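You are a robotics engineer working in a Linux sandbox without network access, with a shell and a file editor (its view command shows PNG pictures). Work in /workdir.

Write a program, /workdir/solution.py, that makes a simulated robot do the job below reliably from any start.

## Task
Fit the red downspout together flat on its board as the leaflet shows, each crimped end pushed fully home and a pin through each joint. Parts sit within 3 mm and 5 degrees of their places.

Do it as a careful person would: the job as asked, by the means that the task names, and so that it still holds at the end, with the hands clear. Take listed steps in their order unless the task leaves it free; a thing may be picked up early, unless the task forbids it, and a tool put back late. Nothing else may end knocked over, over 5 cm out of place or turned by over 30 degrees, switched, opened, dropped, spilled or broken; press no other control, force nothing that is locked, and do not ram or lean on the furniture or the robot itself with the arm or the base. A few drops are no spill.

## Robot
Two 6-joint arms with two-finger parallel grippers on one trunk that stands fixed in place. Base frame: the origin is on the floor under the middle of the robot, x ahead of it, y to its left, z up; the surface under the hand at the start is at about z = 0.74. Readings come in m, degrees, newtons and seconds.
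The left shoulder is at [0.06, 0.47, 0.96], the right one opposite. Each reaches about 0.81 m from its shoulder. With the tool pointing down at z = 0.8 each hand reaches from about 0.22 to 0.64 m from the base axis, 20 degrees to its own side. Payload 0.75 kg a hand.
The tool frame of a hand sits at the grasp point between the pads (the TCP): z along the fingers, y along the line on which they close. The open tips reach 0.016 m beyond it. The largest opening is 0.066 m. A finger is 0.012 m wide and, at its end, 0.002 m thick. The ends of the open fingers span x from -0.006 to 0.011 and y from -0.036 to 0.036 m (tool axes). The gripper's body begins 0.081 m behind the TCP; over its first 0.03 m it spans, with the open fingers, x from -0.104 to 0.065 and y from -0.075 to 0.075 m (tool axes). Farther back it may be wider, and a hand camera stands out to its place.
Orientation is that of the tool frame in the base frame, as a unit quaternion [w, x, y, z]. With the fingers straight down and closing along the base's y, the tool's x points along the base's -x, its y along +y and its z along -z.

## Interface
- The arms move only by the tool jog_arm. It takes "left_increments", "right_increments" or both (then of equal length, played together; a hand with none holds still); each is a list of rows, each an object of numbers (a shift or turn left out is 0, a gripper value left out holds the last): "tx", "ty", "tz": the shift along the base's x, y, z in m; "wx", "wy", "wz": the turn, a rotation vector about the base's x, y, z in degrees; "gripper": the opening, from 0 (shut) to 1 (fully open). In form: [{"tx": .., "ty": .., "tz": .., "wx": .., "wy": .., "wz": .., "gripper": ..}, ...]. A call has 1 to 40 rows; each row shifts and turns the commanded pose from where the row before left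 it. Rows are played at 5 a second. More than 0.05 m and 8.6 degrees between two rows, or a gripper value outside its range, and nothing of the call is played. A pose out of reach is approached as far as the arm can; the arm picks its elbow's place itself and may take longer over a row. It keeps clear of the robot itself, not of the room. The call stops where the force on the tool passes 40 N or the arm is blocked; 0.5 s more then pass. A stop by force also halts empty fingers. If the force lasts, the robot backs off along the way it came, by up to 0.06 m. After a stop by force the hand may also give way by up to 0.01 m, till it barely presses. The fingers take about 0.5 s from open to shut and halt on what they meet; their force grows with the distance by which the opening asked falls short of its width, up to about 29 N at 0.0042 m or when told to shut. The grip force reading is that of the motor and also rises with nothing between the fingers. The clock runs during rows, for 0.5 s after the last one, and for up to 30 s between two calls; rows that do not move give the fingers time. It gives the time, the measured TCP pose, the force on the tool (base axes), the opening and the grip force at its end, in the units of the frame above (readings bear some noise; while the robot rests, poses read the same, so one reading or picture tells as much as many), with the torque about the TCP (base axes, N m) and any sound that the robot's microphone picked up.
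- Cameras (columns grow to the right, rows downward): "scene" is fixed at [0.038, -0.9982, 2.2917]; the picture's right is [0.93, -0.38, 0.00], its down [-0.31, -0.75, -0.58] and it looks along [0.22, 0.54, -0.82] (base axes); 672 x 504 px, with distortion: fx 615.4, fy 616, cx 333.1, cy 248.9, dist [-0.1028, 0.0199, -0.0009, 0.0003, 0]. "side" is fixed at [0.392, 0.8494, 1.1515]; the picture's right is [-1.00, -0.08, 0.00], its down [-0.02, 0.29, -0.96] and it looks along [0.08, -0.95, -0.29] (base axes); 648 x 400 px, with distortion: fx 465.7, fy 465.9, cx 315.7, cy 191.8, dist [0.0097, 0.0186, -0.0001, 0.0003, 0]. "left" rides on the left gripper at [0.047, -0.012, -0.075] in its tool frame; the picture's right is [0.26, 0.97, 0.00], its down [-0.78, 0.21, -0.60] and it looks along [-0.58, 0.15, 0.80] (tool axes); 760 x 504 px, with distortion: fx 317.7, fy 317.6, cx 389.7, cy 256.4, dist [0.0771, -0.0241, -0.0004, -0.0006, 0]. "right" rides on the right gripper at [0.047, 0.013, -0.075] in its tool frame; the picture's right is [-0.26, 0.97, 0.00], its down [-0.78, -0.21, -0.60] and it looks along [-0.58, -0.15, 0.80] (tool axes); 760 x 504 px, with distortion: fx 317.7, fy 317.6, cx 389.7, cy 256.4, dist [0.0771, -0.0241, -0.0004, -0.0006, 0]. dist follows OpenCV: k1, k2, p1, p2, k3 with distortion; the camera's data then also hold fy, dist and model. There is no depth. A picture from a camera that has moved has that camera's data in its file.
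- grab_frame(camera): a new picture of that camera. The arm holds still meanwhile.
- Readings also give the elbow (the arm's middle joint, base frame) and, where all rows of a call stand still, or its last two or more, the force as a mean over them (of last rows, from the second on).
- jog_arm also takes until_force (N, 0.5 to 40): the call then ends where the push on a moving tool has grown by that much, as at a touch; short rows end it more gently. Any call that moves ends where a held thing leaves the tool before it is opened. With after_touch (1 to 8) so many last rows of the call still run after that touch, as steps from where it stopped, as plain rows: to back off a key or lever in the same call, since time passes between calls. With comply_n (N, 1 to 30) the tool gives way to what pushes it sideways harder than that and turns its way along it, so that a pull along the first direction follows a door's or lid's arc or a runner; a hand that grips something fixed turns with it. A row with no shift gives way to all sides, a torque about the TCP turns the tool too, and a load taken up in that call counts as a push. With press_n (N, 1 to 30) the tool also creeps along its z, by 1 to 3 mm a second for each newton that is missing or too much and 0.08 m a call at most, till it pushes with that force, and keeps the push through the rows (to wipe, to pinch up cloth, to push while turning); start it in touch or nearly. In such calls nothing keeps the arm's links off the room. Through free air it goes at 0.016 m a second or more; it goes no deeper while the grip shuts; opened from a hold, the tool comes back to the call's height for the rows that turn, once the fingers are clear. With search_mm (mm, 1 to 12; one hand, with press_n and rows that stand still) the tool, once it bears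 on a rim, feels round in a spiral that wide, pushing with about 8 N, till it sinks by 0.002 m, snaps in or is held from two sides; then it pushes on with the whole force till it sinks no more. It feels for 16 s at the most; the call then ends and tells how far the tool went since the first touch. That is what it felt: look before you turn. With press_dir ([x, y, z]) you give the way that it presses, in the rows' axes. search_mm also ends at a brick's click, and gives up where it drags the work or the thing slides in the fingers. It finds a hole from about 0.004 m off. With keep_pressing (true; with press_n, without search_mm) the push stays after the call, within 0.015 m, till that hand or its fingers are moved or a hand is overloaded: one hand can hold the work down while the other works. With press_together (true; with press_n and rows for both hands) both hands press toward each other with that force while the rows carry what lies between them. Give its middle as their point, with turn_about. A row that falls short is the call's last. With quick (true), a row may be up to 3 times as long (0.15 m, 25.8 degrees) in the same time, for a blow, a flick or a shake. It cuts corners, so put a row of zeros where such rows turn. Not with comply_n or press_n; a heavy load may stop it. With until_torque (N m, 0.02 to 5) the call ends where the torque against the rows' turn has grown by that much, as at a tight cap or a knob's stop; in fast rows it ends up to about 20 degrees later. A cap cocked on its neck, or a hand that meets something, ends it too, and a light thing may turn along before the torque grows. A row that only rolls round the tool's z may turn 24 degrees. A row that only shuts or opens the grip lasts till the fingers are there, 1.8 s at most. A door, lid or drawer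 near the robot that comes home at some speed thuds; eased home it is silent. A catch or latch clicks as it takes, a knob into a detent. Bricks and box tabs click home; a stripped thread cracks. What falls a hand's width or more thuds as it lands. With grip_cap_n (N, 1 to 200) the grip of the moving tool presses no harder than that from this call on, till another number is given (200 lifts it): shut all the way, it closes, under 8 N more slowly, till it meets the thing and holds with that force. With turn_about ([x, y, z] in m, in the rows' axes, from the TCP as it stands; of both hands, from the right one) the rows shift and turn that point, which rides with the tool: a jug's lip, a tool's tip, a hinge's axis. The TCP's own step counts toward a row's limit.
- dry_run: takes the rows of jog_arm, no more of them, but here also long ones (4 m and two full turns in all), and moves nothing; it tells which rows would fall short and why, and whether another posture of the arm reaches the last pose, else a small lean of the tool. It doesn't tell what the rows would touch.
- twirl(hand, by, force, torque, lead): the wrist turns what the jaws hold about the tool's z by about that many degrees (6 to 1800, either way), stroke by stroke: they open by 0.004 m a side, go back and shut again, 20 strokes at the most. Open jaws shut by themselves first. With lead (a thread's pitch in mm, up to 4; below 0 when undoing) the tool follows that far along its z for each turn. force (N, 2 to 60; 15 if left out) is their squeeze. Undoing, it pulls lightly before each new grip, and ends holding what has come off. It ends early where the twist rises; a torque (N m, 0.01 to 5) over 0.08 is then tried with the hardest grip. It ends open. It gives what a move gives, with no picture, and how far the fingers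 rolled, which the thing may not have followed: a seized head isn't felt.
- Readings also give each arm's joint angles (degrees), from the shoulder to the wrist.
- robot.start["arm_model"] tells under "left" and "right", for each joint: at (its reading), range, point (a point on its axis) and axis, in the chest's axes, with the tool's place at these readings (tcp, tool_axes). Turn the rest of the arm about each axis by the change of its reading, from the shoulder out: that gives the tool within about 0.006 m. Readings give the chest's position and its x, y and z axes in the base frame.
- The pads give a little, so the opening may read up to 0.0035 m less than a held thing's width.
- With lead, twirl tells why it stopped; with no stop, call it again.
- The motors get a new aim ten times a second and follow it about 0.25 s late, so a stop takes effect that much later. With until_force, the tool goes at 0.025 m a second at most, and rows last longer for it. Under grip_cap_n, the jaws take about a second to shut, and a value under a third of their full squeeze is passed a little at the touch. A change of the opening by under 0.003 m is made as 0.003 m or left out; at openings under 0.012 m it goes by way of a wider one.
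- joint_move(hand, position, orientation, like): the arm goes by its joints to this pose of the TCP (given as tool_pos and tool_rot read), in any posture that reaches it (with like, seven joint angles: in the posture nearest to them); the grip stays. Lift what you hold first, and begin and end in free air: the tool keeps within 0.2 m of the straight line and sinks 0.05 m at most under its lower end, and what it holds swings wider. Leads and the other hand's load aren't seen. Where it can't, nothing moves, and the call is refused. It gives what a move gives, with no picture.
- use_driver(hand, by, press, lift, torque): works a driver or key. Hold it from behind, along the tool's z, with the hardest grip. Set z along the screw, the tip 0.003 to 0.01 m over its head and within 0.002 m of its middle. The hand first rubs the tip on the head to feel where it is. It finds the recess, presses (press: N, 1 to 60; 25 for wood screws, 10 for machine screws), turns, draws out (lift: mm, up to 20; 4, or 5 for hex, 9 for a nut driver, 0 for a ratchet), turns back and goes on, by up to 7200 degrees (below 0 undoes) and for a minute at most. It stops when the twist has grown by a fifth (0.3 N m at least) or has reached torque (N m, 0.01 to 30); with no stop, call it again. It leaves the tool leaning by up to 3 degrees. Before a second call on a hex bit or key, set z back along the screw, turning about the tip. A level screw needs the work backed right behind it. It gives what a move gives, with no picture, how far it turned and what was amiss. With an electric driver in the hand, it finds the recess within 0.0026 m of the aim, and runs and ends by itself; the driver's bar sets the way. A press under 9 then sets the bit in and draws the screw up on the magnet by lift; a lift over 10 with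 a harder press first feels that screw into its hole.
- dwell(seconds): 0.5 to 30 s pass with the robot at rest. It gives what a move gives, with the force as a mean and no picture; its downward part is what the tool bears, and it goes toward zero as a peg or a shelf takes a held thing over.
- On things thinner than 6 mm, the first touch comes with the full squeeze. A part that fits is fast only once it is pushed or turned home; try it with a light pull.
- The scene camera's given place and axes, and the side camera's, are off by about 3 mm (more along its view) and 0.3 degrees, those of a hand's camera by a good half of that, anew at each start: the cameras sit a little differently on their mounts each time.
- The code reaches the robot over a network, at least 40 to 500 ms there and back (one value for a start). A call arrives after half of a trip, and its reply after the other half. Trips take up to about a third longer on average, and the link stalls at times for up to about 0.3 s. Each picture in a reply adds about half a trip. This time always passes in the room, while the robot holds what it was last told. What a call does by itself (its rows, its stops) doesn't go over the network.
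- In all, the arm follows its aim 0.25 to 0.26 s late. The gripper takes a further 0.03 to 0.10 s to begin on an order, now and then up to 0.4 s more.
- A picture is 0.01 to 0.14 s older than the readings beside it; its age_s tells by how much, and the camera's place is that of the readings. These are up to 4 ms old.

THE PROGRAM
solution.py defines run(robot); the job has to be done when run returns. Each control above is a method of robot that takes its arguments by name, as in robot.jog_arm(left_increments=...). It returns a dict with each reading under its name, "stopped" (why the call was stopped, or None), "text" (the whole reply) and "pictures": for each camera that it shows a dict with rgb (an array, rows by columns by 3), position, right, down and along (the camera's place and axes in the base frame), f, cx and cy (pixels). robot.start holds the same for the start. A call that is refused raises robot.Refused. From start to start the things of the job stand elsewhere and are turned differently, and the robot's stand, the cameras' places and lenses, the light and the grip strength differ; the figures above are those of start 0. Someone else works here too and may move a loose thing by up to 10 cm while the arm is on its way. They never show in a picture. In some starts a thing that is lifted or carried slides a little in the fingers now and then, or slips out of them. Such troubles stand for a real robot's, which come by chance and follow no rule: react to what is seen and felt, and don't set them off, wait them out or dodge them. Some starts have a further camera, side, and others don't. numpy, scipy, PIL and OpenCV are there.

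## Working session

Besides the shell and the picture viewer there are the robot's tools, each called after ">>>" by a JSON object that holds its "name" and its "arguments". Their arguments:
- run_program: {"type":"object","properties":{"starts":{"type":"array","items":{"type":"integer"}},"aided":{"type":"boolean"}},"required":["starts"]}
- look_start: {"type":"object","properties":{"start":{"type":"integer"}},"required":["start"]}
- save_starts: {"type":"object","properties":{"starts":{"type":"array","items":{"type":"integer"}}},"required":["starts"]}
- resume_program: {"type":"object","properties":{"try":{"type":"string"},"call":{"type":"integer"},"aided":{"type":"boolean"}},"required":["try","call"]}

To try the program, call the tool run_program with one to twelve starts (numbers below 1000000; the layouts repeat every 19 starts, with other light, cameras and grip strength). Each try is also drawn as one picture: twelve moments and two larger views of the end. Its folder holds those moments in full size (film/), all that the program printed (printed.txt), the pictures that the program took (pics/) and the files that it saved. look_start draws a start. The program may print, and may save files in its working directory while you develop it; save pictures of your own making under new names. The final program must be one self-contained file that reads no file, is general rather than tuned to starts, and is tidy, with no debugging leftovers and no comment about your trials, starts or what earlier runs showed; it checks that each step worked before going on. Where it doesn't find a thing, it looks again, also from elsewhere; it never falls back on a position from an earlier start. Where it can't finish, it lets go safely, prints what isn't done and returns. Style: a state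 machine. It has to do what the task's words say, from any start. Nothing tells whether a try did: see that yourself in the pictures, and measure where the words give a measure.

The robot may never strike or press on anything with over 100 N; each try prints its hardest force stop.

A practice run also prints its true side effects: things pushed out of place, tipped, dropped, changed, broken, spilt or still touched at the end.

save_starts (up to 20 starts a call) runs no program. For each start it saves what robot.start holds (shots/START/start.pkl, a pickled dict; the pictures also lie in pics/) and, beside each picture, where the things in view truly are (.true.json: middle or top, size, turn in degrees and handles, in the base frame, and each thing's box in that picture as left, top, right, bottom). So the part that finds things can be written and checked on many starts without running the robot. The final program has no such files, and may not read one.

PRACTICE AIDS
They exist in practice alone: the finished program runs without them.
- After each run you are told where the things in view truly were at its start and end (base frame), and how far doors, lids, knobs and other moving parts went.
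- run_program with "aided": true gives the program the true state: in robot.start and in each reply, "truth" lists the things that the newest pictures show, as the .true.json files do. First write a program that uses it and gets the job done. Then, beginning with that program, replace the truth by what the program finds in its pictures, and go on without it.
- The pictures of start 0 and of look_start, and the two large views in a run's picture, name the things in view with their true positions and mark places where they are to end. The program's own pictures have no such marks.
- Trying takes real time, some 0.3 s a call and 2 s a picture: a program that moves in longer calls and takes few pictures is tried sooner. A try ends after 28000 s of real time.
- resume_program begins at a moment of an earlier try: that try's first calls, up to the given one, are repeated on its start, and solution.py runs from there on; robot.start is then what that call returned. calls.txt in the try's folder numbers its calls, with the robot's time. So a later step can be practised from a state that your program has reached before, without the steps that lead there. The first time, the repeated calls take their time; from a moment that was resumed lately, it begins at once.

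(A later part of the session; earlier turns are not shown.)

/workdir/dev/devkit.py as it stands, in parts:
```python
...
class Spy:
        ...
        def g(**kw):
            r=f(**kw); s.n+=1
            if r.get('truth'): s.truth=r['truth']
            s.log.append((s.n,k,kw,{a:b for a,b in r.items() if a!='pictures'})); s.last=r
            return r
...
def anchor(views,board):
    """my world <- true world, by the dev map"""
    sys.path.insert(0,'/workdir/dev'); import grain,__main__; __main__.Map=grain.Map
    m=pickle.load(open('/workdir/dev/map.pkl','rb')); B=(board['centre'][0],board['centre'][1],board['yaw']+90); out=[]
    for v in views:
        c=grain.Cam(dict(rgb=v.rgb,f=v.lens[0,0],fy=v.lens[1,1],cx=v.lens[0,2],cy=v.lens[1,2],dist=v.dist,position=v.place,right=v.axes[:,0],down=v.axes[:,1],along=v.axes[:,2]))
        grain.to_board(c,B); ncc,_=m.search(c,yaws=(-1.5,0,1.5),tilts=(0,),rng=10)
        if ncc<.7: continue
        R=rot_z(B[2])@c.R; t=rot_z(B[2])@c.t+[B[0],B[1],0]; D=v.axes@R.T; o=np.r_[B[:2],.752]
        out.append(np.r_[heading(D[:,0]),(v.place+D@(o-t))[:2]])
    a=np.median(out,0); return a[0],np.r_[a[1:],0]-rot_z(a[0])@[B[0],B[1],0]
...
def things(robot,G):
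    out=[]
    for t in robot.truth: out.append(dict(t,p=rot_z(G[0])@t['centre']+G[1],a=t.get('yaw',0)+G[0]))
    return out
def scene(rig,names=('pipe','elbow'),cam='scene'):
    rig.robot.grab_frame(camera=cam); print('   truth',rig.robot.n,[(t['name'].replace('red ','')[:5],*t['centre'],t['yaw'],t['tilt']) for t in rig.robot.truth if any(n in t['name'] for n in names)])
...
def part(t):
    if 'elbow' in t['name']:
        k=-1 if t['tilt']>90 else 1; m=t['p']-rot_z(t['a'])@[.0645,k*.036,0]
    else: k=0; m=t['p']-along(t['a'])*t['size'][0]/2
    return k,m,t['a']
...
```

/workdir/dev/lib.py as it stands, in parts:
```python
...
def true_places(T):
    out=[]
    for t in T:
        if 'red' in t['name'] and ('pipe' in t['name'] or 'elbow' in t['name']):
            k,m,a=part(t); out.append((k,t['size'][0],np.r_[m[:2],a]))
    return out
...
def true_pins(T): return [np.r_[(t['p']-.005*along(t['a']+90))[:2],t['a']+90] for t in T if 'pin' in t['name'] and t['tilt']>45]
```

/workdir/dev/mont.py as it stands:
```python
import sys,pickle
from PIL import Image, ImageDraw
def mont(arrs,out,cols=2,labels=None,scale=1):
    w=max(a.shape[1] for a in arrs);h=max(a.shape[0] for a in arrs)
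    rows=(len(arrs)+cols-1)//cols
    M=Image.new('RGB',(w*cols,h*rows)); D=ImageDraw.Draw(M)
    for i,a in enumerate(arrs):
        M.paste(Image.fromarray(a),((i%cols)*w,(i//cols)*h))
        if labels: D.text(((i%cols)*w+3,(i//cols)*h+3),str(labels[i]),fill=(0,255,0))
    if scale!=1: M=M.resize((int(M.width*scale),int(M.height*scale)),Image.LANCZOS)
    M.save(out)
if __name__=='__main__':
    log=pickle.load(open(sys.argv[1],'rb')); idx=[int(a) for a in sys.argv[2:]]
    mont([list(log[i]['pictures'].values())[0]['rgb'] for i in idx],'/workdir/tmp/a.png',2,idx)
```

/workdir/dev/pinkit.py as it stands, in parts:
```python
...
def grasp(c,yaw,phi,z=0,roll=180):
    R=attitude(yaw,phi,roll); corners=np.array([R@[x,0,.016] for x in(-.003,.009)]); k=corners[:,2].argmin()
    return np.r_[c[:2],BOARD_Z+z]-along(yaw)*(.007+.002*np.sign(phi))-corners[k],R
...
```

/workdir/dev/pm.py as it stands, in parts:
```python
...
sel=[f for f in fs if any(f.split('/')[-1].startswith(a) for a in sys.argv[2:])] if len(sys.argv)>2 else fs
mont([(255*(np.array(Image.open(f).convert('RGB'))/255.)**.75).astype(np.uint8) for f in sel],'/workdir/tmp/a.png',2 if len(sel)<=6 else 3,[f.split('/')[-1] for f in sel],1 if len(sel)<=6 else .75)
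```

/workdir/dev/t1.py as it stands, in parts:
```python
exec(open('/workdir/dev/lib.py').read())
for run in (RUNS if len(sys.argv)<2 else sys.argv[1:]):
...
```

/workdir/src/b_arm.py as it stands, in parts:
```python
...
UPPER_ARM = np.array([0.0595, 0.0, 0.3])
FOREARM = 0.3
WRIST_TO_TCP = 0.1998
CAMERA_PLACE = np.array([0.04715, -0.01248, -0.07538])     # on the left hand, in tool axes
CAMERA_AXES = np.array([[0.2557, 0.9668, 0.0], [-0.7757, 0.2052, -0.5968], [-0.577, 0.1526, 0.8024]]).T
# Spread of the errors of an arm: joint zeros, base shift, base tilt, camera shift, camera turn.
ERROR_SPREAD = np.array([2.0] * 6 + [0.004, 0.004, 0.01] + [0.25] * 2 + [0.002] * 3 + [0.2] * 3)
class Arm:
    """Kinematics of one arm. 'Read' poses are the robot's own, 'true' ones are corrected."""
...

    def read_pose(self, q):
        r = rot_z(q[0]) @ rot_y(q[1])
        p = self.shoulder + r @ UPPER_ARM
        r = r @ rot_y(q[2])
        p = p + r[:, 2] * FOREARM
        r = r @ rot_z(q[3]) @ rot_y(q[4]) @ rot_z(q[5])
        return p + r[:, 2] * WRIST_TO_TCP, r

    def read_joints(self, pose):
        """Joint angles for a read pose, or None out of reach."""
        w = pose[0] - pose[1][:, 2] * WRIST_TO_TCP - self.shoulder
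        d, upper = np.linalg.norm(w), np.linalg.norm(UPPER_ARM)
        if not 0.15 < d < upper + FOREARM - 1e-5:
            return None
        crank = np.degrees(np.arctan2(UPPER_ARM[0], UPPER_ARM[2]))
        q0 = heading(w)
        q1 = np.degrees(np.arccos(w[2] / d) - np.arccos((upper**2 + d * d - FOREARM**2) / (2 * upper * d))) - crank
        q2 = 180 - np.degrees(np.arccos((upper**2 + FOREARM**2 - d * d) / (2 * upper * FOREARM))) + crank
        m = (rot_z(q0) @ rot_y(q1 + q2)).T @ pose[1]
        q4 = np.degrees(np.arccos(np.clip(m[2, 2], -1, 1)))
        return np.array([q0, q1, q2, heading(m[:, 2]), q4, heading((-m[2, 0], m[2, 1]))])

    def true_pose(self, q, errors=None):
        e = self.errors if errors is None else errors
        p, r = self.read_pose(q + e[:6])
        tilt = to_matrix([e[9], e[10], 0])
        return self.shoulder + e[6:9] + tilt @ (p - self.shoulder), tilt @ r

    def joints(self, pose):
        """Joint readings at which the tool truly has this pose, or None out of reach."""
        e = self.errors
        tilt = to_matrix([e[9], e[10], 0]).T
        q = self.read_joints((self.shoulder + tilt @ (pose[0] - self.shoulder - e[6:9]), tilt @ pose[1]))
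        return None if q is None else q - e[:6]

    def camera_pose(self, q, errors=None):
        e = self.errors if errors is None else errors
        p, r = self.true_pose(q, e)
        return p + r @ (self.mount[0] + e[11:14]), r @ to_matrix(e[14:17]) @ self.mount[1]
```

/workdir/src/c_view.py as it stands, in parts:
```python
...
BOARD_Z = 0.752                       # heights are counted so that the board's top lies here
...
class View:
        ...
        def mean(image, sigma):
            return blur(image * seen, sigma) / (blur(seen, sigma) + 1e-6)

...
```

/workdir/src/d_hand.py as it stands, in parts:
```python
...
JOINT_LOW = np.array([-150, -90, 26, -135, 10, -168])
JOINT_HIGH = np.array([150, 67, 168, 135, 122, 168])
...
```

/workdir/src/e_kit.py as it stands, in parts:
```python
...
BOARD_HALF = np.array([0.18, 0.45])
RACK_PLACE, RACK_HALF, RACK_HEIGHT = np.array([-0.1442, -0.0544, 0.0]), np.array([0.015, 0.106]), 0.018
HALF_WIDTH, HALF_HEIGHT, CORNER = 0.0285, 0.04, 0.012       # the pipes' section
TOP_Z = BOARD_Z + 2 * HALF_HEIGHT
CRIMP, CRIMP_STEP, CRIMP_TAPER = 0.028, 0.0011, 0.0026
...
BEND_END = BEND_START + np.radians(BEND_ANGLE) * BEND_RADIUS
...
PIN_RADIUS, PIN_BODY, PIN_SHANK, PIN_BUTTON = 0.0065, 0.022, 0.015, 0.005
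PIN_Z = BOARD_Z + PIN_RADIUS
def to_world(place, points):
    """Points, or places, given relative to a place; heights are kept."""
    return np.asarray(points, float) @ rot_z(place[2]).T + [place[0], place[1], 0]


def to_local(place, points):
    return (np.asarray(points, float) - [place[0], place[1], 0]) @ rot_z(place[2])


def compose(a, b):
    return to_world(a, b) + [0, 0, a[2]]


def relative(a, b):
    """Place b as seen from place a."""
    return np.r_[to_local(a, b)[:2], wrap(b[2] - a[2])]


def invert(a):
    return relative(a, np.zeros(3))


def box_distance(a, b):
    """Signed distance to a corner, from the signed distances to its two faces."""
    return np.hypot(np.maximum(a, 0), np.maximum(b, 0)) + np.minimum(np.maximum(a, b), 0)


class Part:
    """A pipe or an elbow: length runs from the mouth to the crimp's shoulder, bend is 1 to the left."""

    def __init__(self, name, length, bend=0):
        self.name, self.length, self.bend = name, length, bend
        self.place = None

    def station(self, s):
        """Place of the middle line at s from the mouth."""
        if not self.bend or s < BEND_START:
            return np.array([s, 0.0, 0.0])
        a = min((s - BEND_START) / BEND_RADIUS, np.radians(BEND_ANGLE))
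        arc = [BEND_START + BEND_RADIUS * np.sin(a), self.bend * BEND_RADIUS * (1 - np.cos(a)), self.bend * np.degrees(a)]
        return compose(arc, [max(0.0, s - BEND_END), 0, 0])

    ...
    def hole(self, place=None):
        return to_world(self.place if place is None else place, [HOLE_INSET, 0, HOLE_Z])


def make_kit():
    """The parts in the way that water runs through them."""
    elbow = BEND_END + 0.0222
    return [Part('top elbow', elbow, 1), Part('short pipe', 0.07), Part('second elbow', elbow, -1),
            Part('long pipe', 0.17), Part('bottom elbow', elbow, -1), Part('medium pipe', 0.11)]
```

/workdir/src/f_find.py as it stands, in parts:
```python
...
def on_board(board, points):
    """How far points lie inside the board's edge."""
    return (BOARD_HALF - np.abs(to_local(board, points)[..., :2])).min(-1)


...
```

```bash
cd /workdir; cat > src/a_geom.py <<'EOF'
"""Fits the red downspout together on its board and pins its joints.

Lengths are in metres and angles in degrees. A pose is a pair (position, rotation matrix).
"""
import copy
import itertools

import cv2
import numpy as np
from scipy.spatial.transform import Rotation

# ---------------------------------------------------------------- geometry

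UP = np.array([0.0, 0.0, 1.0])
DOWN = np.diag([-1.0, 1.0, -1.0])


def rot(axis, angles):
    """Rotation matrices about one of the three axes."""
    i, j = (axis + 1) % 3, (axis + 2) % 3
    c, s = np.cos(np.radians(angles)), np.sin(np.radians(angles))
    m = np.zeros(np.shape(angles) + (3, 3))
    m[..., axis, axis], m[..., i, i], m[..., j, j], m[..., j, i], m[..., i, j] = 1, c, c, s, -s
    return m


def rot_y(angles):
    return rot(1, angles)


def rot_z(angles):
    return rot(2, angles)


def apply(matrices, vectors):
    return (matrices @ np.asarray(vectors, float)[..., None])[..., 0]


def to_matrix(turn):
    return Rotation.from_rotvec(np.array(turn, float), degrees=True).as_matrix()


def to_turn(matrix):
    return Rotation.from_matrix(matrix).as_rotvec(degrees=True)


def norm(v):
    return np.linalg.norm(v, axis=-1)


def wrap(a):
    return (a + 180) % 360 - 180


def heading(v):
    return np.degrees(np.arctan2(v[..., 1], v[..., 0]))


def along(yaw):
    return rot_z(yaw)[..., 0]


def attitude(yaw, lean=0.0, roll=0.0):
    """Fingers down, then leaning out towards yaw, then rolled about themselves."""
    return rot_z(yaw) @ rot_y(-lean) @ DOWN @ rot_z(roll)


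def blend(a, b, t):
    return a[0] + (b[0] - a[0]) * t, to_matrix(to_turn(b[1] @ a[1].T) * t) @ a[1]


def raised(pose, by):
    return pose[0] + UP * by, pose[1]


def combinations(*values):
    """All combinations of some lists of numbers, as one array for each list."""
    return np.array(list(itertools.product(*values)), float).T


EOF
python - <<'EOF'
s=open('src/b_arm.py').read()
a=s.index('    def read_pose'); b=s.index('    def camera_pose')
s=s[:a]+'''    def read_pose(self, q):
        r = rot_z(q[..., 0]) @ rot_y(q[..., 1])
        p = self.shoulder + r @ UPPER_ARM
        r = r @ rot_y(q[..., 2])
        p = p + r[..., 2] * FOREARM
        r = r @ rot_z(q[..., 3]) @ rot_y(q[..., 4]) @ rot_z(q[..., 5])
        return p + r[..., 2] * WRIST_TO_TCP, r

    def read_joints(self, pose):
        """Joint angles for a read pose; they are NaN out of reach."""
        w = pose[0] - pose[1][..., 2] * WRIST_TO_TCP - self.shoulder
        d, upper = norm(w), norm(UPPER_ARM)
        d = np.where((d > 0.15) & (d < upper + FOREARM - 1e-5), d, np.nan)
        crank = np.degrees(np.arctan2(UPPER_ARM[0], UPPER_ARM[2]))
        q0 = heading(w)
        q1 = np.degrees(np.arccos(w[..., 2] / d) - np.arccos((upper**2 + d * d - FOREARM**2) / (2 * upper * d))) - crank
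        q2 = 180 - np.degrees(np.arccos((upper**2 + FOREARM**2 - d * d) / (2 * upper * FOREARM))) + crank
        m = rot_y(-q1 - q2) @ rot_z(-q0) @ pose[1]
        q4 = np.degrees(np.arccos(np.clip(m[..., 2, 2], -1, 1)))
        return np.stack([q0, q1, q2, heading(m[..., 2]), q4, heading(m[..., 2, :] * [-1, 1, 0])], -1)

    def true_pose(self, q, errors=None):
        e = self.errors if errors is None else errors
        p, r = self.read_pose(q + e[:6])
        tilt = to_matrix([e[9], e[10], 0])
        return self.shoulder + e[6:9] + (p - self.shoulder) @ tilt.T, tilt @ r

    def joints(self, pose):
        """Joint readings at which the tool truly has this pose."""
        e = self.errors
        tilt = to_matrix([e[9], e[10], 0])
        return self.read_joints((self.shoulder + (pose[0] - self.shoulder - e[6:9]) @ tilt, tilt.T @ pose[1])) - e[:6]

    def leeway(self, q):
        """How far the joints stay from their limits; below zero they do not get there."""
        return np.nan_to_num(np.minimum(q - JOINT_LOW, JOINT_HIGH - q).min(-1), nan=-1.0)

'''+s[b:]
s=s.replace("WRIST_TO_TCP = 0.1998\n","WRIST_TO_TCP = 0.1998\nJOINT_LOW = np.array([-150, -60, 27, -140, 11, -168])\nJOINT_HIGH = np.array([150, 68, 165, 140, 122, 168])\n")
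open('src/b_arm.py','w').write(s)
s=open('src/e_kit.py').read()
a=s.index('class Part:')
s=s[:a]+'''class Thing:
    """Something that lies on the board. A grasp is a pose of the tool relative to its place."""

    def at(self, place):
        twin = copy.copy(self)
        twin.place = place
        return twin


'''+s[a:].replace('class Part:','class Part(Thing):').replace('''    def __init__(self, name, length, bend=0):
        self.name, self.length, self.bend = name, length, bend
        self.place = None
''','''    opening = 0.066
    hover = 0.055           # how far over its grasp the open hand is clear of it

    def __init__(self, name, length, bend=0):
        self.name, self.length, self.bend = name, length, bend
        self.place, self.pinned = None, False
        self.width, self.reach = 2 * HALF_WIDTH, (length + CRIMP) / 2 + HALF_WIDTH
        self.middle = np.r_[self.points([0], 0).mean(0)[:2], 0]
        self.hull = np.concatenate([self.points([-0.016, 0.016], BOARD_Z), self.points([-HALF_WIDTH, 0, HALF_WIDTH], BOARD_Z + CORNER)])
''').replace('''def make_kit''','''class Pin(Thing):
    """A lying pin. Its place is the middle of its body, looking towards the tip."""

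    name = 'pin'
    opening = 0.028
    hover = 0.04
    width, reach, middle = 2 * PIN_RADIUS, PIN_BODY / 2 + PIN_SHANK, np.zeros(3)
    hull = np.array([[x, y, BOARD_Z] for x in (-0.011, 0, 0.011) for y in (-PIN_RADIUS, PIN_RADIUS)]
                    + [[x, 0, PIN_Z] for x in (-0.016, 0.018, 0.026)])

    def __init__(self, place):
        self.place = place

    def distance(self, points, place=None):
        p = to_local(self.place if place is None else place, points)
        x, r = p[..., 0], np.hypot(p[..., 1], p[..., 2] - PIN_Z)
        metal = box_distance(np.maximum(-x - PIN_BUTTON, x - PIN_SHANK) - PIN_BODY / 2, r - 0.0025)
        return np.minimum(box_distance(np.abs(x) - PIN_BODY / 2, r - PIN_RADIUS), metal)


def make_kit''')
s=s.replace("    return np.asarray(points, float) @ rot_z(place[2]).T + [place[0], place[1], 0]","    return np.asarray(points, float) @ rot_z(place[2]).T + [place[0], place[1], 0]")
open('src/e_kit.py','w').write(s)
EOF
cat > src/g_plan.py <<'EOF'
# ---------------------------------------------------------------- what is where

ANCHOR = 3                                                  # the long pipe, on which the leaflet builds
STEPS = [(2, 3), (1, 2), (0, 1), (4, 3), (5, 4)]            # the leaflet's order: a part, and the one it is fitted to
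PIN_ORDER = [3, 4, 2, 1, 5]                                 # parts whose mouths take a pin, the far ones first
LINE_UP = CRIMP + 0.012                                     # how far from home a part is set down before it is pushed in


class World:
    """The board and the things on it."""

    def __init__(self, board, things):
        self.board, self.things = board, list(things)

    def without(self, *gone):
        return World(self.board, [t for t in self.things if t not in gone])

    def plus(self, *more):
        return World(self.board, self.things + list(more))

    def clearance(self, points):
        """How far points stay from the things, from the rack and from the clutter round the board."""
        p = to_local(self.board, points)
        beside = (np.abs(p[..., :2] - RACK_PLACE[:2]) - RACK_HALF).max(-1)
        d = box_distance(beside, p[..., 2] - BOARD_Z - RACK_HEIGHT)
        inside = np.minimum(BOARD_HALF[0] - p[..., 0], BOARD_HALF[1] - np.abs(p[..., 1]))
        d = np.minimum(d, np.minimum(box_distance(inside + 0.03, p[..., 2] - BOARD_Z - 0.06), BOARD_HALF[0] + 0.1 - p[..., 0]))
        for thing in self.things:
            near = norm(points[..., :2] - to_world(thing.place, thing.middle)[:2]) < thing.reach + 0.07
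            near &= points[..., 2] < TOP_Z + 0.1
            if near.any():
                d[near] = np.minimum(d[near], thing.distance(points[near]))
                if getattr(thing, 'pinned', False):
                    off = points[near] - thing.hole()
                    d[near] = np.minimum(d[near], box_distance(norm(off[:, :2]) - PIN_RADIUS, off[:, 2] - PIN_BODY - PIN_BUTTON - 0.002))
        return d

    def room(self, thing, places, lift=0.0):
        """How far a thing stays from all others at each of some places."""
        places = np.atleast_2d(places)
        points = thing.hull @ rot_z(-places[:, 2]) + np.c_[places[:, :2], np.full(len(places), lift)][:, None]
        return self.clearance(points).min(1)

    def holds(self, thing, place):
        """How far a thing lies inside the board's edge."""
        return on_board(self.board, to_world(place, thing.hull)).min()


def home(parts, moving, fixed, back=0.0, place=None):
    """Where a part lies when it is fitted to its neighbour (at place, if given), or back from there."""
    place = parts[fixed].place if place is None else place
    if moving < fixed:
        return compose(compose(place, [-back, 0, 0]), invert(parts[moving].station(parts[moving].length)))
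    return compose(compose(place, parts[fixed].station(parts[fixed].length)), [back, 0, 0])


def seam(parts, moving, fixed):
    """How the mouth of a joint stands to the shoulder of its crimp: gap, offset and kink."""
    crimp, mouth = parts[min(moving, fixed)], parts[max(moving, fixed)]
    return relative(compose(crimp.place, crimp.station(crimp.length)), mouth.place)


def assembly(parts, anchor):
    """The parts as they will lie round the long pipe at this place, and as they are lined up before."""
    places, lined_up = {ANCHOR: anchor}, []
    for moving, fixed in STEPS:
        places[moving] = home(parts, moving, fixed, place=places[fixed])
        lined_up.append(parts[moving].at(home(parts, moving, fixed, LINE_UP, places[fixed])))
    return [part.at(places[i]) for i, part in enumerate(parts)], lined_up


# ---------------------------------------------------------------- grasps

FINGERTIP = np.array([[-0.003, 0, 0.016], [0.009, 0, 0.016]])
CARRY_LIFTS = (0.028, 0.105)            # over pins and rack, and over pipes


def hand_shape(hand, opening):
    """Spheres that hold the hand with a small margin: centres in tool axes, and radii. The fingers come first."""
    depth, across, outer, side = combinations([0, 0.15, 0.33, 0.55, 0.78, 1], [0, 0.5, 1], [0, 1], [-1, 1])
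    low, high = FINGERTIP[0, 0] - 0.023 * depth, FINGERTIP[1, 0] + 0.017 * depth
    fingers = np.c_[low + (high - low) * across, side * (opening / 2 + outer * (0.003 + 0.022 * depth)), 0.016 - 0.076 * depth,
                    0.003 + 0.001 * depth]
    body = [[0, y, -0.092, 0.033] for y in np.linspace(-0.052, 0.052, 5)] + [[0, 0, z, 0.043] for z in (-0.13, -0.165, -0.2)]
    cameras = [[0.055, -0.013 * hand.sign, -0.085, 0.02], [-0.045, 0, -0.125, 0.03], [-0.08, -0.008, -0.113, 0.033], [-0.08, 0.008, -0.113, 0.033]]
    shape = np.r_[fingers, body, cameras]
    return shape[:, :3], shape[:, 3], len(fingers)


def hand_room(hand, pose, opening, world):
    """How far the hand stays from everything, in each of some poses; only the fingers may touch the board."""
    centres, radii, fingers = hand_shape(hand, opening)
    points = pose[0][..., None, :] + centres @ np.swapaxes(pose[1], -1, -2)
    over_board = (points[..., fingers:, 2] - radii[fingers:]).min(-1) - BOARD_Z
    return np.minimum((world.clearance(points) - radii).min(-1), over_board)


def pose_cost(hand, poses, opening, world):
    """For rows of poses that the hand passes in turn: a cost that grows near limits and things, infinite if it cannot."""
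    q = hand.joints(poses)
    leeway = np.where(np.abs(np.diff(q, axis=1)).max((1, 2), initial=0) < 40, hand.leeway(q).min(1), -1)
    room = np.full(len(q), -1.0)
    good = leeway > 0
    room[good] = hand_room(hand, (poses[0][good], poses[1][good]), opening, world).min(1, initial=1)
    return np.where(room > 0, 1.5 * np.exp(-np.abs(leeway) / 3) + 2 * np.exp(-np.abs(room) / 0.005), np.inf)


def tool_poses(grasp, places, lifts):
    """The tool's poses for each of some grasps (rows) of a thing at some places and lifts (columns)."""
    places, lifts = np.broadcast_arrays(np.atleast_2d(places), np.reshape(lifts, (-1, 1)))
    turn = rot_z(places[:, 2])
    return apply(turn, grasp[0][:, None]) + np.c_[places[:, :2], lifts[:, 0]], turn @ grasp[1][:, None]


class Grasps:
    """The ways in which a hand can hold a thing, with their costs. A twist is by how much the fingers turn it as they shut."""

    def __init__(self, position, rotation, cost, twist, lean):
        self.pose, self.cost, self.twist, self.lean = (position, rotation), cost, twist, lean

    def __getitem__(self, pick):
        return Grasps(self.pose[0][pick], self.pose[1][pick], self.cost[pick], self.twist[pick], self.lean[pick])

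    def taking(self):
        """The tool's poses before the fingers shut."""
        turn = rot_z(self.twist)
        return apply(turn, self.pose[0]), turn @ self.pose[1]


def part_grasps(hand, part):
    """Across the straight stretches, the tool leaning along the pipe."""
    stretch = [0.012, 0.022, BEND_END + 0.011] if part.bend else np.linspace(0.014, part.length - 0.014, int(part.length / 0.02))
    s, lean, roll, z = combinations(stretch, [0, -12, 12, -25, 25, -35, 35, -45, 45, -53, 53, -61, 61], [0, 180], [0.056, 0.063])
    stations = np.array([part.station(a) for a in s])
    pose = np.c_[stations[:, :2], BOARD_Z + z], attitude(stations[:, 2], lean, roll)
    cost = norm(stations[:, :2] - part.middle[:2]) * 12 + np.abs(lean) / 60 + (z - 0.056) * 60
    centres, radii, fingers = hand_shape(hand, part.width)
    d = part.distance(pose[0][:, None] + centres @ np.swapaxes(pose[1], 1, 2), np.zeros(3))
    fits = (d[:, :fingers].min(1) > -0.0008) & ((d - radii)[:, fingers:].min(1) > 0)
    return Grasps(*pose, cost, 0 * s, lean)[fits]


def pin_grasps(leans, rolls, tilts, twists):
    """Across the body with a fingertip on the board, the tool leaning along the pin and tilted to its side."""
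    lean, roll, tilt, twist = combinations(leans, rolls, tilts, twists)
    r = rot(0, tilt) @ attitude(0, lean, roll)
    corners = FINGERTIP @ np.swapaxes(r, 1, 2)
    lowest = corners[np.arange(len(r)), corners[..., 2].argmin(1)]
    ahead = np.where(lean == 0, lowest[:, 0] - corners[..., 0].mean(1), -0.002 * np.sign(lean)) - 0.002 * (lean > 0)
    height = BOARD_Z + np.abs(np.sin(np.radians(tilt))) * 0.012
    position = np.c_[ahead, (PIN_Z - height) * np.tan(np.radians(tilt)), height] - lowest
    return Grasps(position, r, np.abs(lean) / 80 + np.abs(tilt) / 8 + np.abs(twist) / 20, twist, lean)


PIN_GRASPS = pin_grasps([0, -12, 12, -25, 25, -37, 37, -48, 48], [0, 180], [0, -12, 12], [0, -14, 14, -28, 28])
DRIVING_GRASPS = pin_grasps([35, 30, 42], [180], [0], [0, -10, 10])     # the tip stands out on the camera's side
DRIVING_GRASPS.cost = np.abs(DRIVING_GRASPS.lean - 35) / 15 + np.abs(DRIVING_GRASPS.twist) / 12


def grasps_of(hand, thing):
    return PIN_GRASPS if isinstance(thing, Pin) else part_grasps(hand, thing)


def reach_cost(hand, thing, place, grasps, world, taking=True):
    """What it costs to come down round a thing at a place with the open hand, for each grasp."""
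    poses = tool_poses(grasps.taking() if taking else grasps.pose, place, np.array([0, 0.5, 1]) * thing.hover)
    return pose_cost(hand, poses, thing.opening, world)


EOF
cat > src/h_moves.py <<'EOF'
# ---------------------------------------------------------------- planning

class Carry:
    """A hand takes a thing and brings it through some places, at a lift."""

    def __init__(self, hand, thing, grasp, places, lift, cost):
        self.hand, self.thing, self.grasp, self.places, self.lift, self.cost = hand, thing, grasp, places, lift, cost

    def passes(self, world):
        """Whether the move is clear of the things of a world."""
        ends = [reach_cost(self.hand, self.thing, self.places[0], self.grasp, world, False),
                reach_cost(self.hand, self.thing, self.places[-1], self.grasp, world, False),
                pose_cost(self.hand, tool_poses(self.grasp.pose, self.places, self.lift), self.thing.width, world)]
        return np.isfinite(ends).all() and world.room(self.thing, self.places, self.lift).min() > 0.008


def track(thing, stops):
    """Places a few centimetres or degrees apart, on which a thing's middle goes straight from stop to stop."""
    middles = [compose(stop, thing.middle) for stop in stops]
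    places = [stops[0]]
    for a, b in zip(middles, middles[1:]):
        count = 1 + int(max(norm(b[:2] - a[:2]) / 0.015, abs(b[2] - a[2]) / 8))
        places += [compose(a + (b - a) * (k + 1) / count, -thing.middle) for k in range(count)]
    return np.array(places)


def tracks(thing, start, goal, world):
    """Ways for a thing between two places that are clear of all others, with their lifts and costs, the low ones first."""
    turn = wrap(goal[2] - start[2])
    ends = [np.r_[goal[:2], start[2] + t] for t in (turn, turn - 360 * np.sign(turn)) if abs(t) < 250]
    margin = min(0.012, world.room(thing, [start, goal], CARRY_LIFTS[0]).min() - 0.001)
    a, b = to_world(start, thing.middle), to_world(goal, thing.middle)
    detours = sorted(itertools.product([0.5, 0.15, 0.85], [0, -0.04, 0.04, -0.08, 0.08, -0.13, 0.13], [0, -0.06, 0.06], [0.5, 0, 1]),
                     key=lambda d: np.hypot(d[1], d[2]))
    for lift, extra, ways in ((CARRY_LIFTS[0], 0, detours), (CARRY_LIFTS[1], 3, detours[:1])):
        for end in ends:
            found = 0
            for share, dx, dy, turned in ways:
                via = compose(a + (b - a) * share + [dx, dy, start[2] + (end[2] - start[2]) * turned], -thing.middle)
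                places = track(thing, [start, via, end])
                if world.room(thing, places, lift).min() > margin and min(
                        on_board(world.board, compose(p, thing.middle)) for p in places) > 0.02:
                    yield places, lift, extra + 5 * np.hypot(dx, dy)
                    found += 1
                    if found == 4:
                        break


def plan_carry(hands, thing, goal, world, taking=None):
    """The best way to bring a thing to a goal in one grasp, or None. taking keeps each hand's costs at the start."""
    world, taking, best = world.without(thing), {} if taking is None else taking, None
    usable = []
    for hand in hands:
        if hand not in taking:
            grasps = grasps_of(hand, thing)
            cost = grasps.cost + reach_cost(hand, thing, thing.place, grasps, world)
            taking[hand] = grasps[np.isfinite(cost)], cost[np.isfinite(cost)]
        grasps, cost = taking[hand]
        cost = cost + reach_cost(hand, thing, goal, grasps, world, False)
        order = np.argsort(cost)[:min(12, np.isfinite(cost).sum())]
        if len(order):
            usable.append((hand, grasps[order], cost[order]))
    for places, lift, extra in tracks(thing, thing.place, goal, world) if usable else ():
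        if best and best.cost < extra + 1 + min(cost[0] for _, _, cost in usable):
            break
        for hand, grasps, cost in usable:
            total = extra + cost + 0.5 * pose_cost(hand, tool_poses(grasps.pose, places, lift), thing.width, world)
            k = total.argmin()
            if total[k] < (best.cost if best else np.inf):
                best = Carry(hand, thing, grasps[[k]], places, lift, total[k])
    return best


def plan_push(hands, part, start, goal, world):
    """The best way to slide a part from one place to another nearby, or None."""
    world, best = world.without(part), None
    for hand in hands:
        grasps = part_grasps(hand, part)
        cost = grasps.cost + reach_cost(hand, part, start, grasps, world) + reach_cost(hand, part, goal, grasps, world)
        if cost.min() < (best.cost if best else np.inf):
            best = Carry(hand, part, grasps[[cost.argmin()]], np.array([start, goal]), 0.0, cost.min())
    return best


def free_places(thing, world, reserved, yaw):
    """Places where a thing can be put aside, clear of the reserved things too; those near it and near the yaw first."""
    x, y, turn = combinations(np.arange(-0.14, 0.13, 0.025), np.arange(-0.4, 0.41, 0.025), np.arange(0, 360, 20))
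    middles = to_world(world.board, np.c_[x, y, turn])
    places = middles - np.c_[apply(rot_z(turn), thing.middle)[:, :2], 0 * turn]
    far = norm(middles[:, :2] - to_world(thing.place, thing.middle)[:2])
    places = places[np.argsort(far + np.abs(wrap(turn - yaw)) * 0.0005)]
    world = world.without(thing).plus(*reserved)
    for some in np.array_split(places, 40):
        for place in some[world.room(thing, some) > 0.028]:
            if world.holds(thing, place) > 0.015:
                yield place


def plan_aside(hands, thing, world, reserved, suits, yaw=None, tries=250):
    """A move of a thing to a free place that suits, or None."""
    taking, best, left = {}, None, tries
    for place in free_places(thing, world, reserved, thing.place[2] if yaw is None else yaw):
        if len(taking) == len(hands) and not any(len(cost) for _, cost in taking.values()) or left <= 0:
            break
        left -= 0.1
        worth = suits(place)
        if np.isfinite(worth):
            move = plan_carry(hands, thing, place, world, taking)
            left -= 1
            if move and (best is None or move.cost + worth < best[0]):
                best, left = (move.cost + worth, move), min(left, 8)
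    return best and best[1]


def plan_fetch(hands, thing, goal, world):
    """A move that brings a thing to a goal, or to a place from which a second move does. None if there is none."""
    move = plan_carry(hands, thing, goal, world)
    rest = world.without(thing)
    giving = [(hand, grasps_of(hand, thing)) for hand in hands]
    giving = [(hand, grasps[np.isfinite(reach_cost(hand, thing, goal, grasps, rest, False))]) for hand, grasps in giving]
    if move and move.lift == CARRY_LIFTS[0] or not any(len(grasps.cost) for _, grasps in giving):
        return move

    def suits(place):
        if not any(np.isfinite(reach_cost(hand, thing, place, grasps, rest)).any() for hand, grasps in giving):
            return np.inf
        onward = plan_carry(hands, thing.at(place), goal, rest)
        return onward.cost if onward else np.inf

    return move or plan_aside(hands, thing, world, [], suits, goal[2])


def pin_poses(grasp, hole, yaws, depths):
    """The tool's poses with a pin in this grasp upright over a hole, for each yaw (rows) and depth of its tip (columns)."""
    upright = rot_z(np.asarray(yaws, float))[:, None] @ rot_y(90) @ rot(0, 180)
    tip = hole - UP * np.reshape(depths, (-1, 1))
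    return tip + upright @ (grasp[0] - [PIN_BODY / 2 + PIN_SHANK, 0, PIN_Z]), upright @ grasp[1] + np.zeros((len(tip), 1, 1))


def plan_drive(hand, part, grasp, world):
    """The cost and yaw of the best way to push a pin in this grasp into a part's hole."""
    yaws = np.arange(0, 360, 6)
    poses = pin_poses(grasp, part.hole(), yaws, [PIN_SHANK - 0.003, 0, -0.035])
    cost = pose_cost(hand, poses, Pin.opening, world) + np.nan_to_num(hand.joints(poses)[:, 1, 4]) / 25
    return cost.min(), yaws[cost.argmin()]


def drive_costs(hand, part, world):
    """What pinning a part's hole costs in each of the driving grasps."""
    costs = {lean: plan_drive(hand, part, (p, r), world)[0] for lean, p, r in zip(DRIVING_GRASPS.lean, *DRIVING_GRASPS.pose)}
    return DRIVING_GRASPS.cost + [costs[lean] for lean in DRIVING_GRASPS.lean]


class Planner:
    """Decides on the next move from where the things are."""

    def __init__(self, hands, board, parts, pins):
        self.hands, self.parts, self.pins = hands, parts, pins
        self.world = World(board, parts + pins)

    def joined(self, moving, fixed):
        """Whether the crimp is in its mouth, or the two are lined up for it."""
        gap, offset, kink = seam(self.parts, moving, fixed)
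        return -0.006 < gap < LINE_UP + 0.02 and abs(offset) < 0.004 + 0.2 * max(0, gap - CRIMP) and abs(kink) < 7

    def fitted(self, moving, fixed):
        return self.joined(moving, fixed) and seam(self.parts, moving, fixed)[0] < CRIMP - 0.005

    def built(self):
        """The steps that are done as far as a crimp in its mouth."""
        return list(itertools.takewhile(lambda step: self.fitted(*step), STEPS))

    def loose(self):
        fast = [ANCHOR] + [moving for moving, _ in self.built()]
        return [part for i, part in enumerate(self.parts) if i not in fast] + self.pins

    def workable(self, anchor):
        """Whether the downspout fits on the board round the long pipe at this place, with its joints and holes in reach."""
        final, lined_up = assembly(self.parts, anchor)
        bare = World(self.world.board, [])
        if any(bare.holds(p, p.place) < 0.002 or bare.room(p, p.place) < 0.003 for p in final + lined_up):
            return False
        pushes = (plan_push(self.hands, p, p.place, final[moving].place, bare) for p, (moving, _) in zip(lined_up, STEPS))
        holes = (min(drive_costs(hand, final[i], bare).min() for hand in self.hands) for i in PIN_ORDER)
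        return all(pushes) and all(np.isfinite(cost) for cost in holes)

    def making_way(self, plan, thing, reserved, depth=2):
        """The first move of a plan (a function of the world), or else a move of something that is in its way."""
        moves = plan(self.world)
        if moves or not depth:
            return moves and moves[0]
        loose = [t for t in self.loose() if t is not thing]
        moves = plan(self.world.without(*loose))
        if not moves:
            return None
        goals = [m.thing.at(m.places[-1]) for m in moves]
        for other in loose:
            if any(not m.passes(World(self.world.board, [other])) for m in moves):
                move = self.put_aside(other, reserved + goals, moves, depth - 1)
                if move:
                    return move
        return None

    def put_aside(self, thing, reserved, moves=(), depth=1, hands=None):
        """A move that takes a thing out of the way of the reserved things and of some moves; a pin is laid ready for use."""
        final = World(self.world.board, assembly(self.parts, self.parts[ANCHOR].place)[0] + self.pins).without(thing)

        def suits(place):
            if not all(m.passes(World(self.world.board, [thing.at(place)])) for m in moves):
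                return np.inf
            if isinstance(thing, Part):
                costs = [reach_cost(h, thing, place, part_grasps(h, thing), self.world.without(thing)).min() for h in self.hands]
                return min(costs)
            costs = np.array([(reach_cost(h, thing, place, DRIVING_GRASPS[[0]], final)).min() for h in hands or self.hands])
            return costs.min() + 0.7 * np.isinf(costs).sum() if costs.min() < 1.5 else np.inf

        def plan(world):
            move = plan_aside(self.hands, thing, world, reserved, suits)
            return move and [move]

        return self.making_way(plan, thing, reserved, depth)

    def lay_anchor(self):
        """A move of the long pipe towards a place where the downspout can be built."""
        pipe = self.parts[ANCHOR]
        x, y = combinations(np.arange(0.135, 0.07, -0.01), np.arange(-0.02, 0.12, 0.02))
        places = [compose(self.world.board, [a, b, -90]) for a, b in zip(x, y)]
        bare = World(self.world.board, [pipe])
        for goal in sorted(places, key=lambda p: norm(p[:2] - pipe.place[:2])):
            if plan_push(self.hands, pipe, goal, goal, bare) and self.workable(goal):
                def plan(world):
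                    move = plan_fetch(self.hands, pipe, goal, world) if world.without(pipe).room(pipe, goal) > 0.008 else None
                    return move and [move]

                move = self.making_way(plan, pipe, assembly(self.parts, goal)[0])
                if move:
                    return move
        return None

    def clear_pin(self):
        """A move of a pin that lies where the downspout is built, or that could not be taken once it is."""
        final, lined_up = assembly(self.parts, self.parts[ANCHOR].place)
        site, done = World(self.world.board, final + lined_up), World(self.world.board, final)
        rackless = [min(t.distance(to_world(pin.place, pin.hull)).min() for t in site.things) for pin in self.pins]
        for room, pin in zip(rackless, self.pins):
            if room < 0.01 or all(np.isinf(reach_cost(h, pin, pin.place, PIN_GRASPS, done)).all() for h in self.hands):
                move = self.put_aside(pin, site.things, depth=0)
                if move:
                    return move
        return None

    def fit(self, moving, fixed):
        """The next move towards fitting a part: a Carry without lift pushes it home."""
        part, goal = self.parts[moving], home(self.parts, moving, fixed)
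        start = part.place if self.joined(moving, fixed) else home(self.parts, moving, fixed, LINE_UP)

        def plan(world):
            others = World(world.board, [t for t in self.loose() if t in world.things and t is not part])
            push = plan_push(self.hands, part, start, goal, world)
            if not push or others.room(part, track(part, [start, np.r_[goal[:2], start[2]]])).min() < 0.006:
                return None
            if start is part.place:
                return [push]
            fetch = plan_fetch(self.hands, part, start, world)
            return fetch and [fetch, push]

        final, lined_up = assembly(self.parts, self.parts[ANCHOR].place)
        return self.making_way(plan, part, final + lined_up)

    def pin(self, index):
        """For a part's hole: a hand, a pin and a grasp to drive it with, or else a move that lays a pin ready."""
        part, best = self.parts[index], (np.inf, None)
        drives = {hand: drive_costs(hand, part, self.world) for hand in self.hands}
        for (hand, drive), pin in itertools.product(drives.items(), self.pins):
            cost = drive + reach_cost(hand, pin, pin.place, DRIVING_GRASPS, self.world.without(pin))
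            if cost.min() < best[0]:
                best = cost.min(), (hand, pin, DRIVING_GRASPS[[cost.argmin()]])
        able = sorted((hand for hand in self.hands if np.isfinite(drives[hand].min())), key=lambda h: drives[h].min())
        if not able or best[0] < drives[able[0]].min() + 2.5:
            return best[1]
        pins = sorted(self.pins, key=lambda pin: norm(pin.place[:2] - able[0].shoulder[:2]))
        return next(filter(None, (self.put_aside(pin, [], hands=able[:1]) for pin in pins)), best[1])


EOF
cat > dev/sim.py <<'EOF'
exec(open('/workdir/dev/lib.py').read())
def load(n):
    T=json.load(open(glob.glob(f'/workdir/shots/{n}/pics/*scene.true.json')[0]))['things']
    class R: truth=T
    T=things(R,(0,np.zeros(3))); B=[t for t in T if 'board' in t['name']][0]; board=np.r_[B['p'][:2],B['a']+90]
    kit=make_kit(); P=true_places(T)
    for p in kit:
        c=[q for k,l,q in P if k==p.bend and (k or abs(l-p.length-CRIMP)<.01)]; p.place=max(c,key=lambda q:q[1]*(1 if p is kit[2] else -1))
    return board,kit,[Pin(q) for q in true_pins(T)]
def drawworld(board,kit,pins,move=None,k=600):
    im=np.full((int(.5*k),int(1.0*k),3),255,np.uint8); f=lambda P:(np.c_[.5-to_local(board,P)[:,1],.25-to_local(board,P)[:,0]]*k).astype(np.int32)
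    for c,h in((np.zeros(2),BOARD_HALF),(RACK_PLACE[:2],RACK_HALF)): cv2.polylines(im,[f(to_world(board,[[c[0]+a*h[0],c[1]+b*h[1],0] for a,b in((1,1),(1,-1),(-1,-1),(-1,1))]))],True,(150,120,60))
    def d(t,pl,col):
        if isinstance(t,Pin): cv2.polylines(im,[f(to_world(pl,[[-.016,0,0],[.026,0,0]]))],False,col); cv2.polylines(im,[f(to_world(pl,[[-.008,0,0],[.008,0,0]]))],False,col,6)
        else:
            a=t.points([-HALF_WIDTH],0);b=t.points([HALF_WIDTH],0); cv2.polylines(im,[f(to_world(pl,np.r_[a[:-2],t.points([0],0)[-1:],b[-3::-1]]))],True,col)
    for t in kit+pins: d(t,t.place,(200,0,0))
    if move:
        d(move.thing,move.places[-1],(0,150,0)); cv2.polylines(im,[f(np.array([compose(p,move.thing.middle) for p in move.places]))],False,(0,0,255))
    return im
def simulate(board,kit,pins,hands,ims=None):
    log=[]; worst=0
    for it in range(40):
        pl=Planner(hands,board,kit,pins); built=pl.built(); t0=time.time()
        if not built and not pl.joined(*STEPS[0]) and not pl.workable(kit[3].place): m=pl.lay_anchor()
        elif len(built)<5: m=pl.clear_pin() or pl.fit(*STEPS[len(built)])
        else:
            todo=[i for i in PIN_ORDER if not kit[i].pinned]
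            if not todo: return True,log
            m=pl.pin(todo[0])
            if isinstance(m,tuple): kit[todo[0]].pinned=True; pins.remove(m[1]); log.append(f'PIN{m[0].side[0]}{int(m[2].lean[0])}'); continue
        if ims is not None: ims.append(drawworld(board,kit,pins,m))
        if m is None: return False,log
        dt=time.time()-t0; g=m.grasp
        nm='p' if isinstance(m.thing,Pin) else 'BSALCM'[kit.index(m.thing)]
        log.append(f"{nm}{'>' if m.lift==0 else '^' if m.lift>.05 else '-'}{m.hand.side[0]}{int(g.lean[0])}"+(f't{int(g.twist[0])}' if g.twist[0] else '')+('T' if abs(g.pose[1][0,2,1])>.1 else '')+f'({m.cost:.1f})'+(f'[{dt:.0f}s]' if dt>3 else ''))
        m.thing.place=m.places[-1]
    return False,log
if __name__=='__main__':
    hands=[Arm('left'),Arm('right')]
    for n in map(int,sys.argv[1:]) if len(sys.argv)>1 else range(19):
        ims=[]; t0=time.time(); ok,log=simulate(*load(n),hands,ims); print(n,ok,round(time.time()-t0),*log,flush=True)
    mont(ims,'/workdir/tmp/a.png',3,None,1)
EOF
sed -i 's/\[.0645,k\*.036,0\]/[.0652,k*.0366,0]/' dev/devkit.py; sed -i '/^JOINT_LOW/d;/^JOINT_HIGH/d' src/d_hand.py; timeout 550 python dev/sim.py
```

```text
0 False 8 p-l-25(0.4) p-r-12(1.2)
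1 True 4 p-l0(0.0) p-l0(0.0) A-l0(0.7) A>l0(0.7) S-r0(0.1) S-l35(1.1) S>l0(0.2) B-l0(0.5) B>l0(0.7) C-r0(0.5) C>r0(0.5) M-r0(0.1) M>r0(0.1) PINl35 PINr35 PINl35 PINl42 p-l0(0.2) PINr35
2 True 5 p-l0(0.0) p-l0(0.1) p-l0(0.0) A-l0(0.7) A>l0(0.7) S-r25(0.7) S-l25(0.9) S>l0(0.2) B-l0(0.5) B>l0(0.7) C-r-12(0.7) C>r-25(0.9) M-r0(0.1) M>r0(0.1) PINl35 PINl35 PINl35 p-l0(0.0) PINl35 p-l-12(0.4) PINr35
3 True 2 p-l12(0.3) A-l12(0.9) A>l25(1.5) S-l0(0.2) S>l0(0.4) B-l0(0.5) B>l0(0.7) C-r0(0.5) C>r0(0.5) M-r0(0.1) M>r0(0.1) PINl35 p-r0(1.0) PINr35 p-l12T(1.9) PINl35 p-r-12(0.4) PINr35 PINr35
4 True 3 S-l25(1.5) A-l0(0.7) A>l0(0.7) S-l45(1.5) S>l0(0.2) B-l0(0.5) B>l0(0.7) C-r0(0.5) C>r0(0.5) M-r0(0.1) M>r0(0.1) PINl30 p-r-25(1.8) PINr35 p-l12(0.2) PINl35 p-r12T(1.7) PINr35 p-r12t-14(1.4) PINr35
5 False 7 p-l0(1.0) p-l-12(0.2) A-l12(0.9) A>l25(1.1) S-r0(0.1) S-l53(1.5) S>l0(0.4) B-l0(0.5) B>l0(0.7) C-r0(0.5) C>r0(0.5) M-r0(0.1) M>r0(0.1) PINl35 PINr35 p-l0T(2.0) PINl35 p-l25T(3.2) PINl35
6 True 3 p-l0(0.0) A-l0(0.7) A>l0(0.7) S-l-12(0.5) S>l0(0.2) B-l0(0.5) B>l0(0.7) C-r-12(0.7) C>r-25(0.9) M-r0(0.1) M>r0(0.1) PINl35 PINl35 p-l0(0.0) PINl35 p-r-37t-14T(5.6) PINl35 p-l-48T(5.2) PINr35
7 True 3 p-l0t14(1.7) p-r-25t14T(4.7) A-l0(0.7) A>l0(0.7) S-l0(0.3) S>l0(0.2) B-l0(0.5) B>l0(0.7) C-r0(0.5) C>r0(0.5) M-r0(0.1) M>r0(0.1) PINl35 PINr30 PINl35 p-r0(0.5) PINr35 p-r0(0.0) PINr35
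8 False 4 p-l0(0.3) A-l12(0.9) A>l25(1.1) S-r0(0.1) S-l45(1.6) S>l0(0.4) B-l0(0.5) B>l0(0.7) C-r0(0.5) C>r0(0.5) M-r0(0.1) M>r0(0.1) PINl35 p-r0(0.2) PINr35 p-r-37t-28T(4.5) PINl35 p-r-25T(3.9) PINr35
9 True 3 p-l-12T(2.1) p-l0(0.2) A-l0(0.7) A>l0(0.7) S-l0(0.1) S>l0(0.2) B-l0(0.5) B>l0(0.7) C-r0(0.5) C>r0(0.5) M-r0(0.1) M>r0(0.1) PINl35 PINr35 PINr30 p-r-37t28(3.3) PINr35 p-l0(0.0) PINr35
10 True 3 p-l0(0.1) p-l0(0.0) A-l12(0.9) A>l25(1.1) S-l25(0.9) S>l0(0.4) B-l0(0.5) B>l0(0.7) C-r0(0.5) C>r0(0.5) M-r0(0.1) M>r0(0.1) PINl35 PINr35 PINr30 p-l-12(1.8) PINr35 p-r-12T(3.3) PINr35
11 True 3 p-l0(0.1) A-l0(0.7) A>l0(0.7) S-l0(0.1) S>l0(0.2) B-l0(0.5) B>l0(0.7) C-r0(0.5) C>r0(0.5) M-r0(0.1) M>r0(0.1) PINl35 PINl35 PINl35 p-l0(0.1) PINl35 p-r0(0.1) PINr35
12 True 4 p-l0(0.0) p-l0(0.4) A-l0(0.7) A>l0(0.7) S-l-25(1.3) S>l0(0.2) B-l0(0.5) B>l0(0.7) C-r0(0.5) C>r0(0.5) M-r0(0.1) M>r0(0.1) PINl35 PINr35 p-l48(2.7) PINl35 p-r0T(2.1) PINr35 p-l-12T(2.9) PINr35
13 True 5 p-l0(0.0) p-l-12T(2.1) A-l0(0.7) A>l0(0.7) S-r0(0.1) S-l53(1.7) S>l0(0.2) B-l0(0.5) B>l0(0.7) C-r0(0.5) C>r0(0.5) M-r0(0.1) M>r0(0.1) PINl35 p-r0(0.0) PINr35 PINl35 p-l-25(0.3) PINr35 p-l-12T(4.1) PINr35
14 True 3 p-l-12(0.4) p-l0(0.2) A-l0(0.8) A>l12(0.9) S-l-12(0.7) S>l0(0.2) B-l0(0.5) B>l0(0.7) C-r0(0.5) C>r0(0.6) M-r12(0.8) M>r0(0.1) PINl35 PINr35 p-r12(0.8) PINl35 p-r-25(0.6) PINl35 p-r0(0.6) PINr35
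15 True 3 p-l25(0.6) A-l25(1.1) A>l35(1.3) S-r0(0.1) S-l53(2.1) S>l12(0.5) B-l0(0.5) B>l0(0.7) C-r0(0.5) C>r0(0.5) M-r0(0.1) M>r0(0.1) PINr35 p-r0(0.3) PINr35 p-l12T(1.9) PINl35 p-r0(0.6) PINl35 p-r-37t28T(4.5) PINr35
16 True 4 p-l0(0.3) p-l-12(0.4) p-l25(2.8) A-l0(0.7) A>l0(0.7) S-l0(0.3) S>l0(0.2) B-l0(0.5) B>l0(0.7) C-r0(0.5) C>r0(0.5) M-r0(0.1) M>r0(0.1) PINl35 PINl35 PINl35 p-r-48t28(4.3) PINl35 p-r12T(2.8) PINr35
17 True 5 p-l0(0.2) p-l0(0.0) A-l0(0.7) A>l0(0.7) S-r0(0.1) S-l25(1.0) S>l0(0.2) B-l0(0.5) B>l0(0.7) C-r0(0.5) C>r0(0.5) M-r0(0.1) M>r0(0.1) PINl35 PINr35 PINl35 p-r-12(2.2) PINl35 p-l-12(2.2) PINr35
18 False 4 p-l-12(1.1) A-l12(0.9) A>l25(1.1) S-r0(0.1) S-l35(1.1) S>l0(0.3) B-l0(0.5) B>l0(0.7) C-r0(0.5) C>r0(0.5) M-r0(0.1) M>r0(0.1) PINr35 PINr35 p-r-12(0.2) PINl35 p-r-12(1.8) PINr35
```

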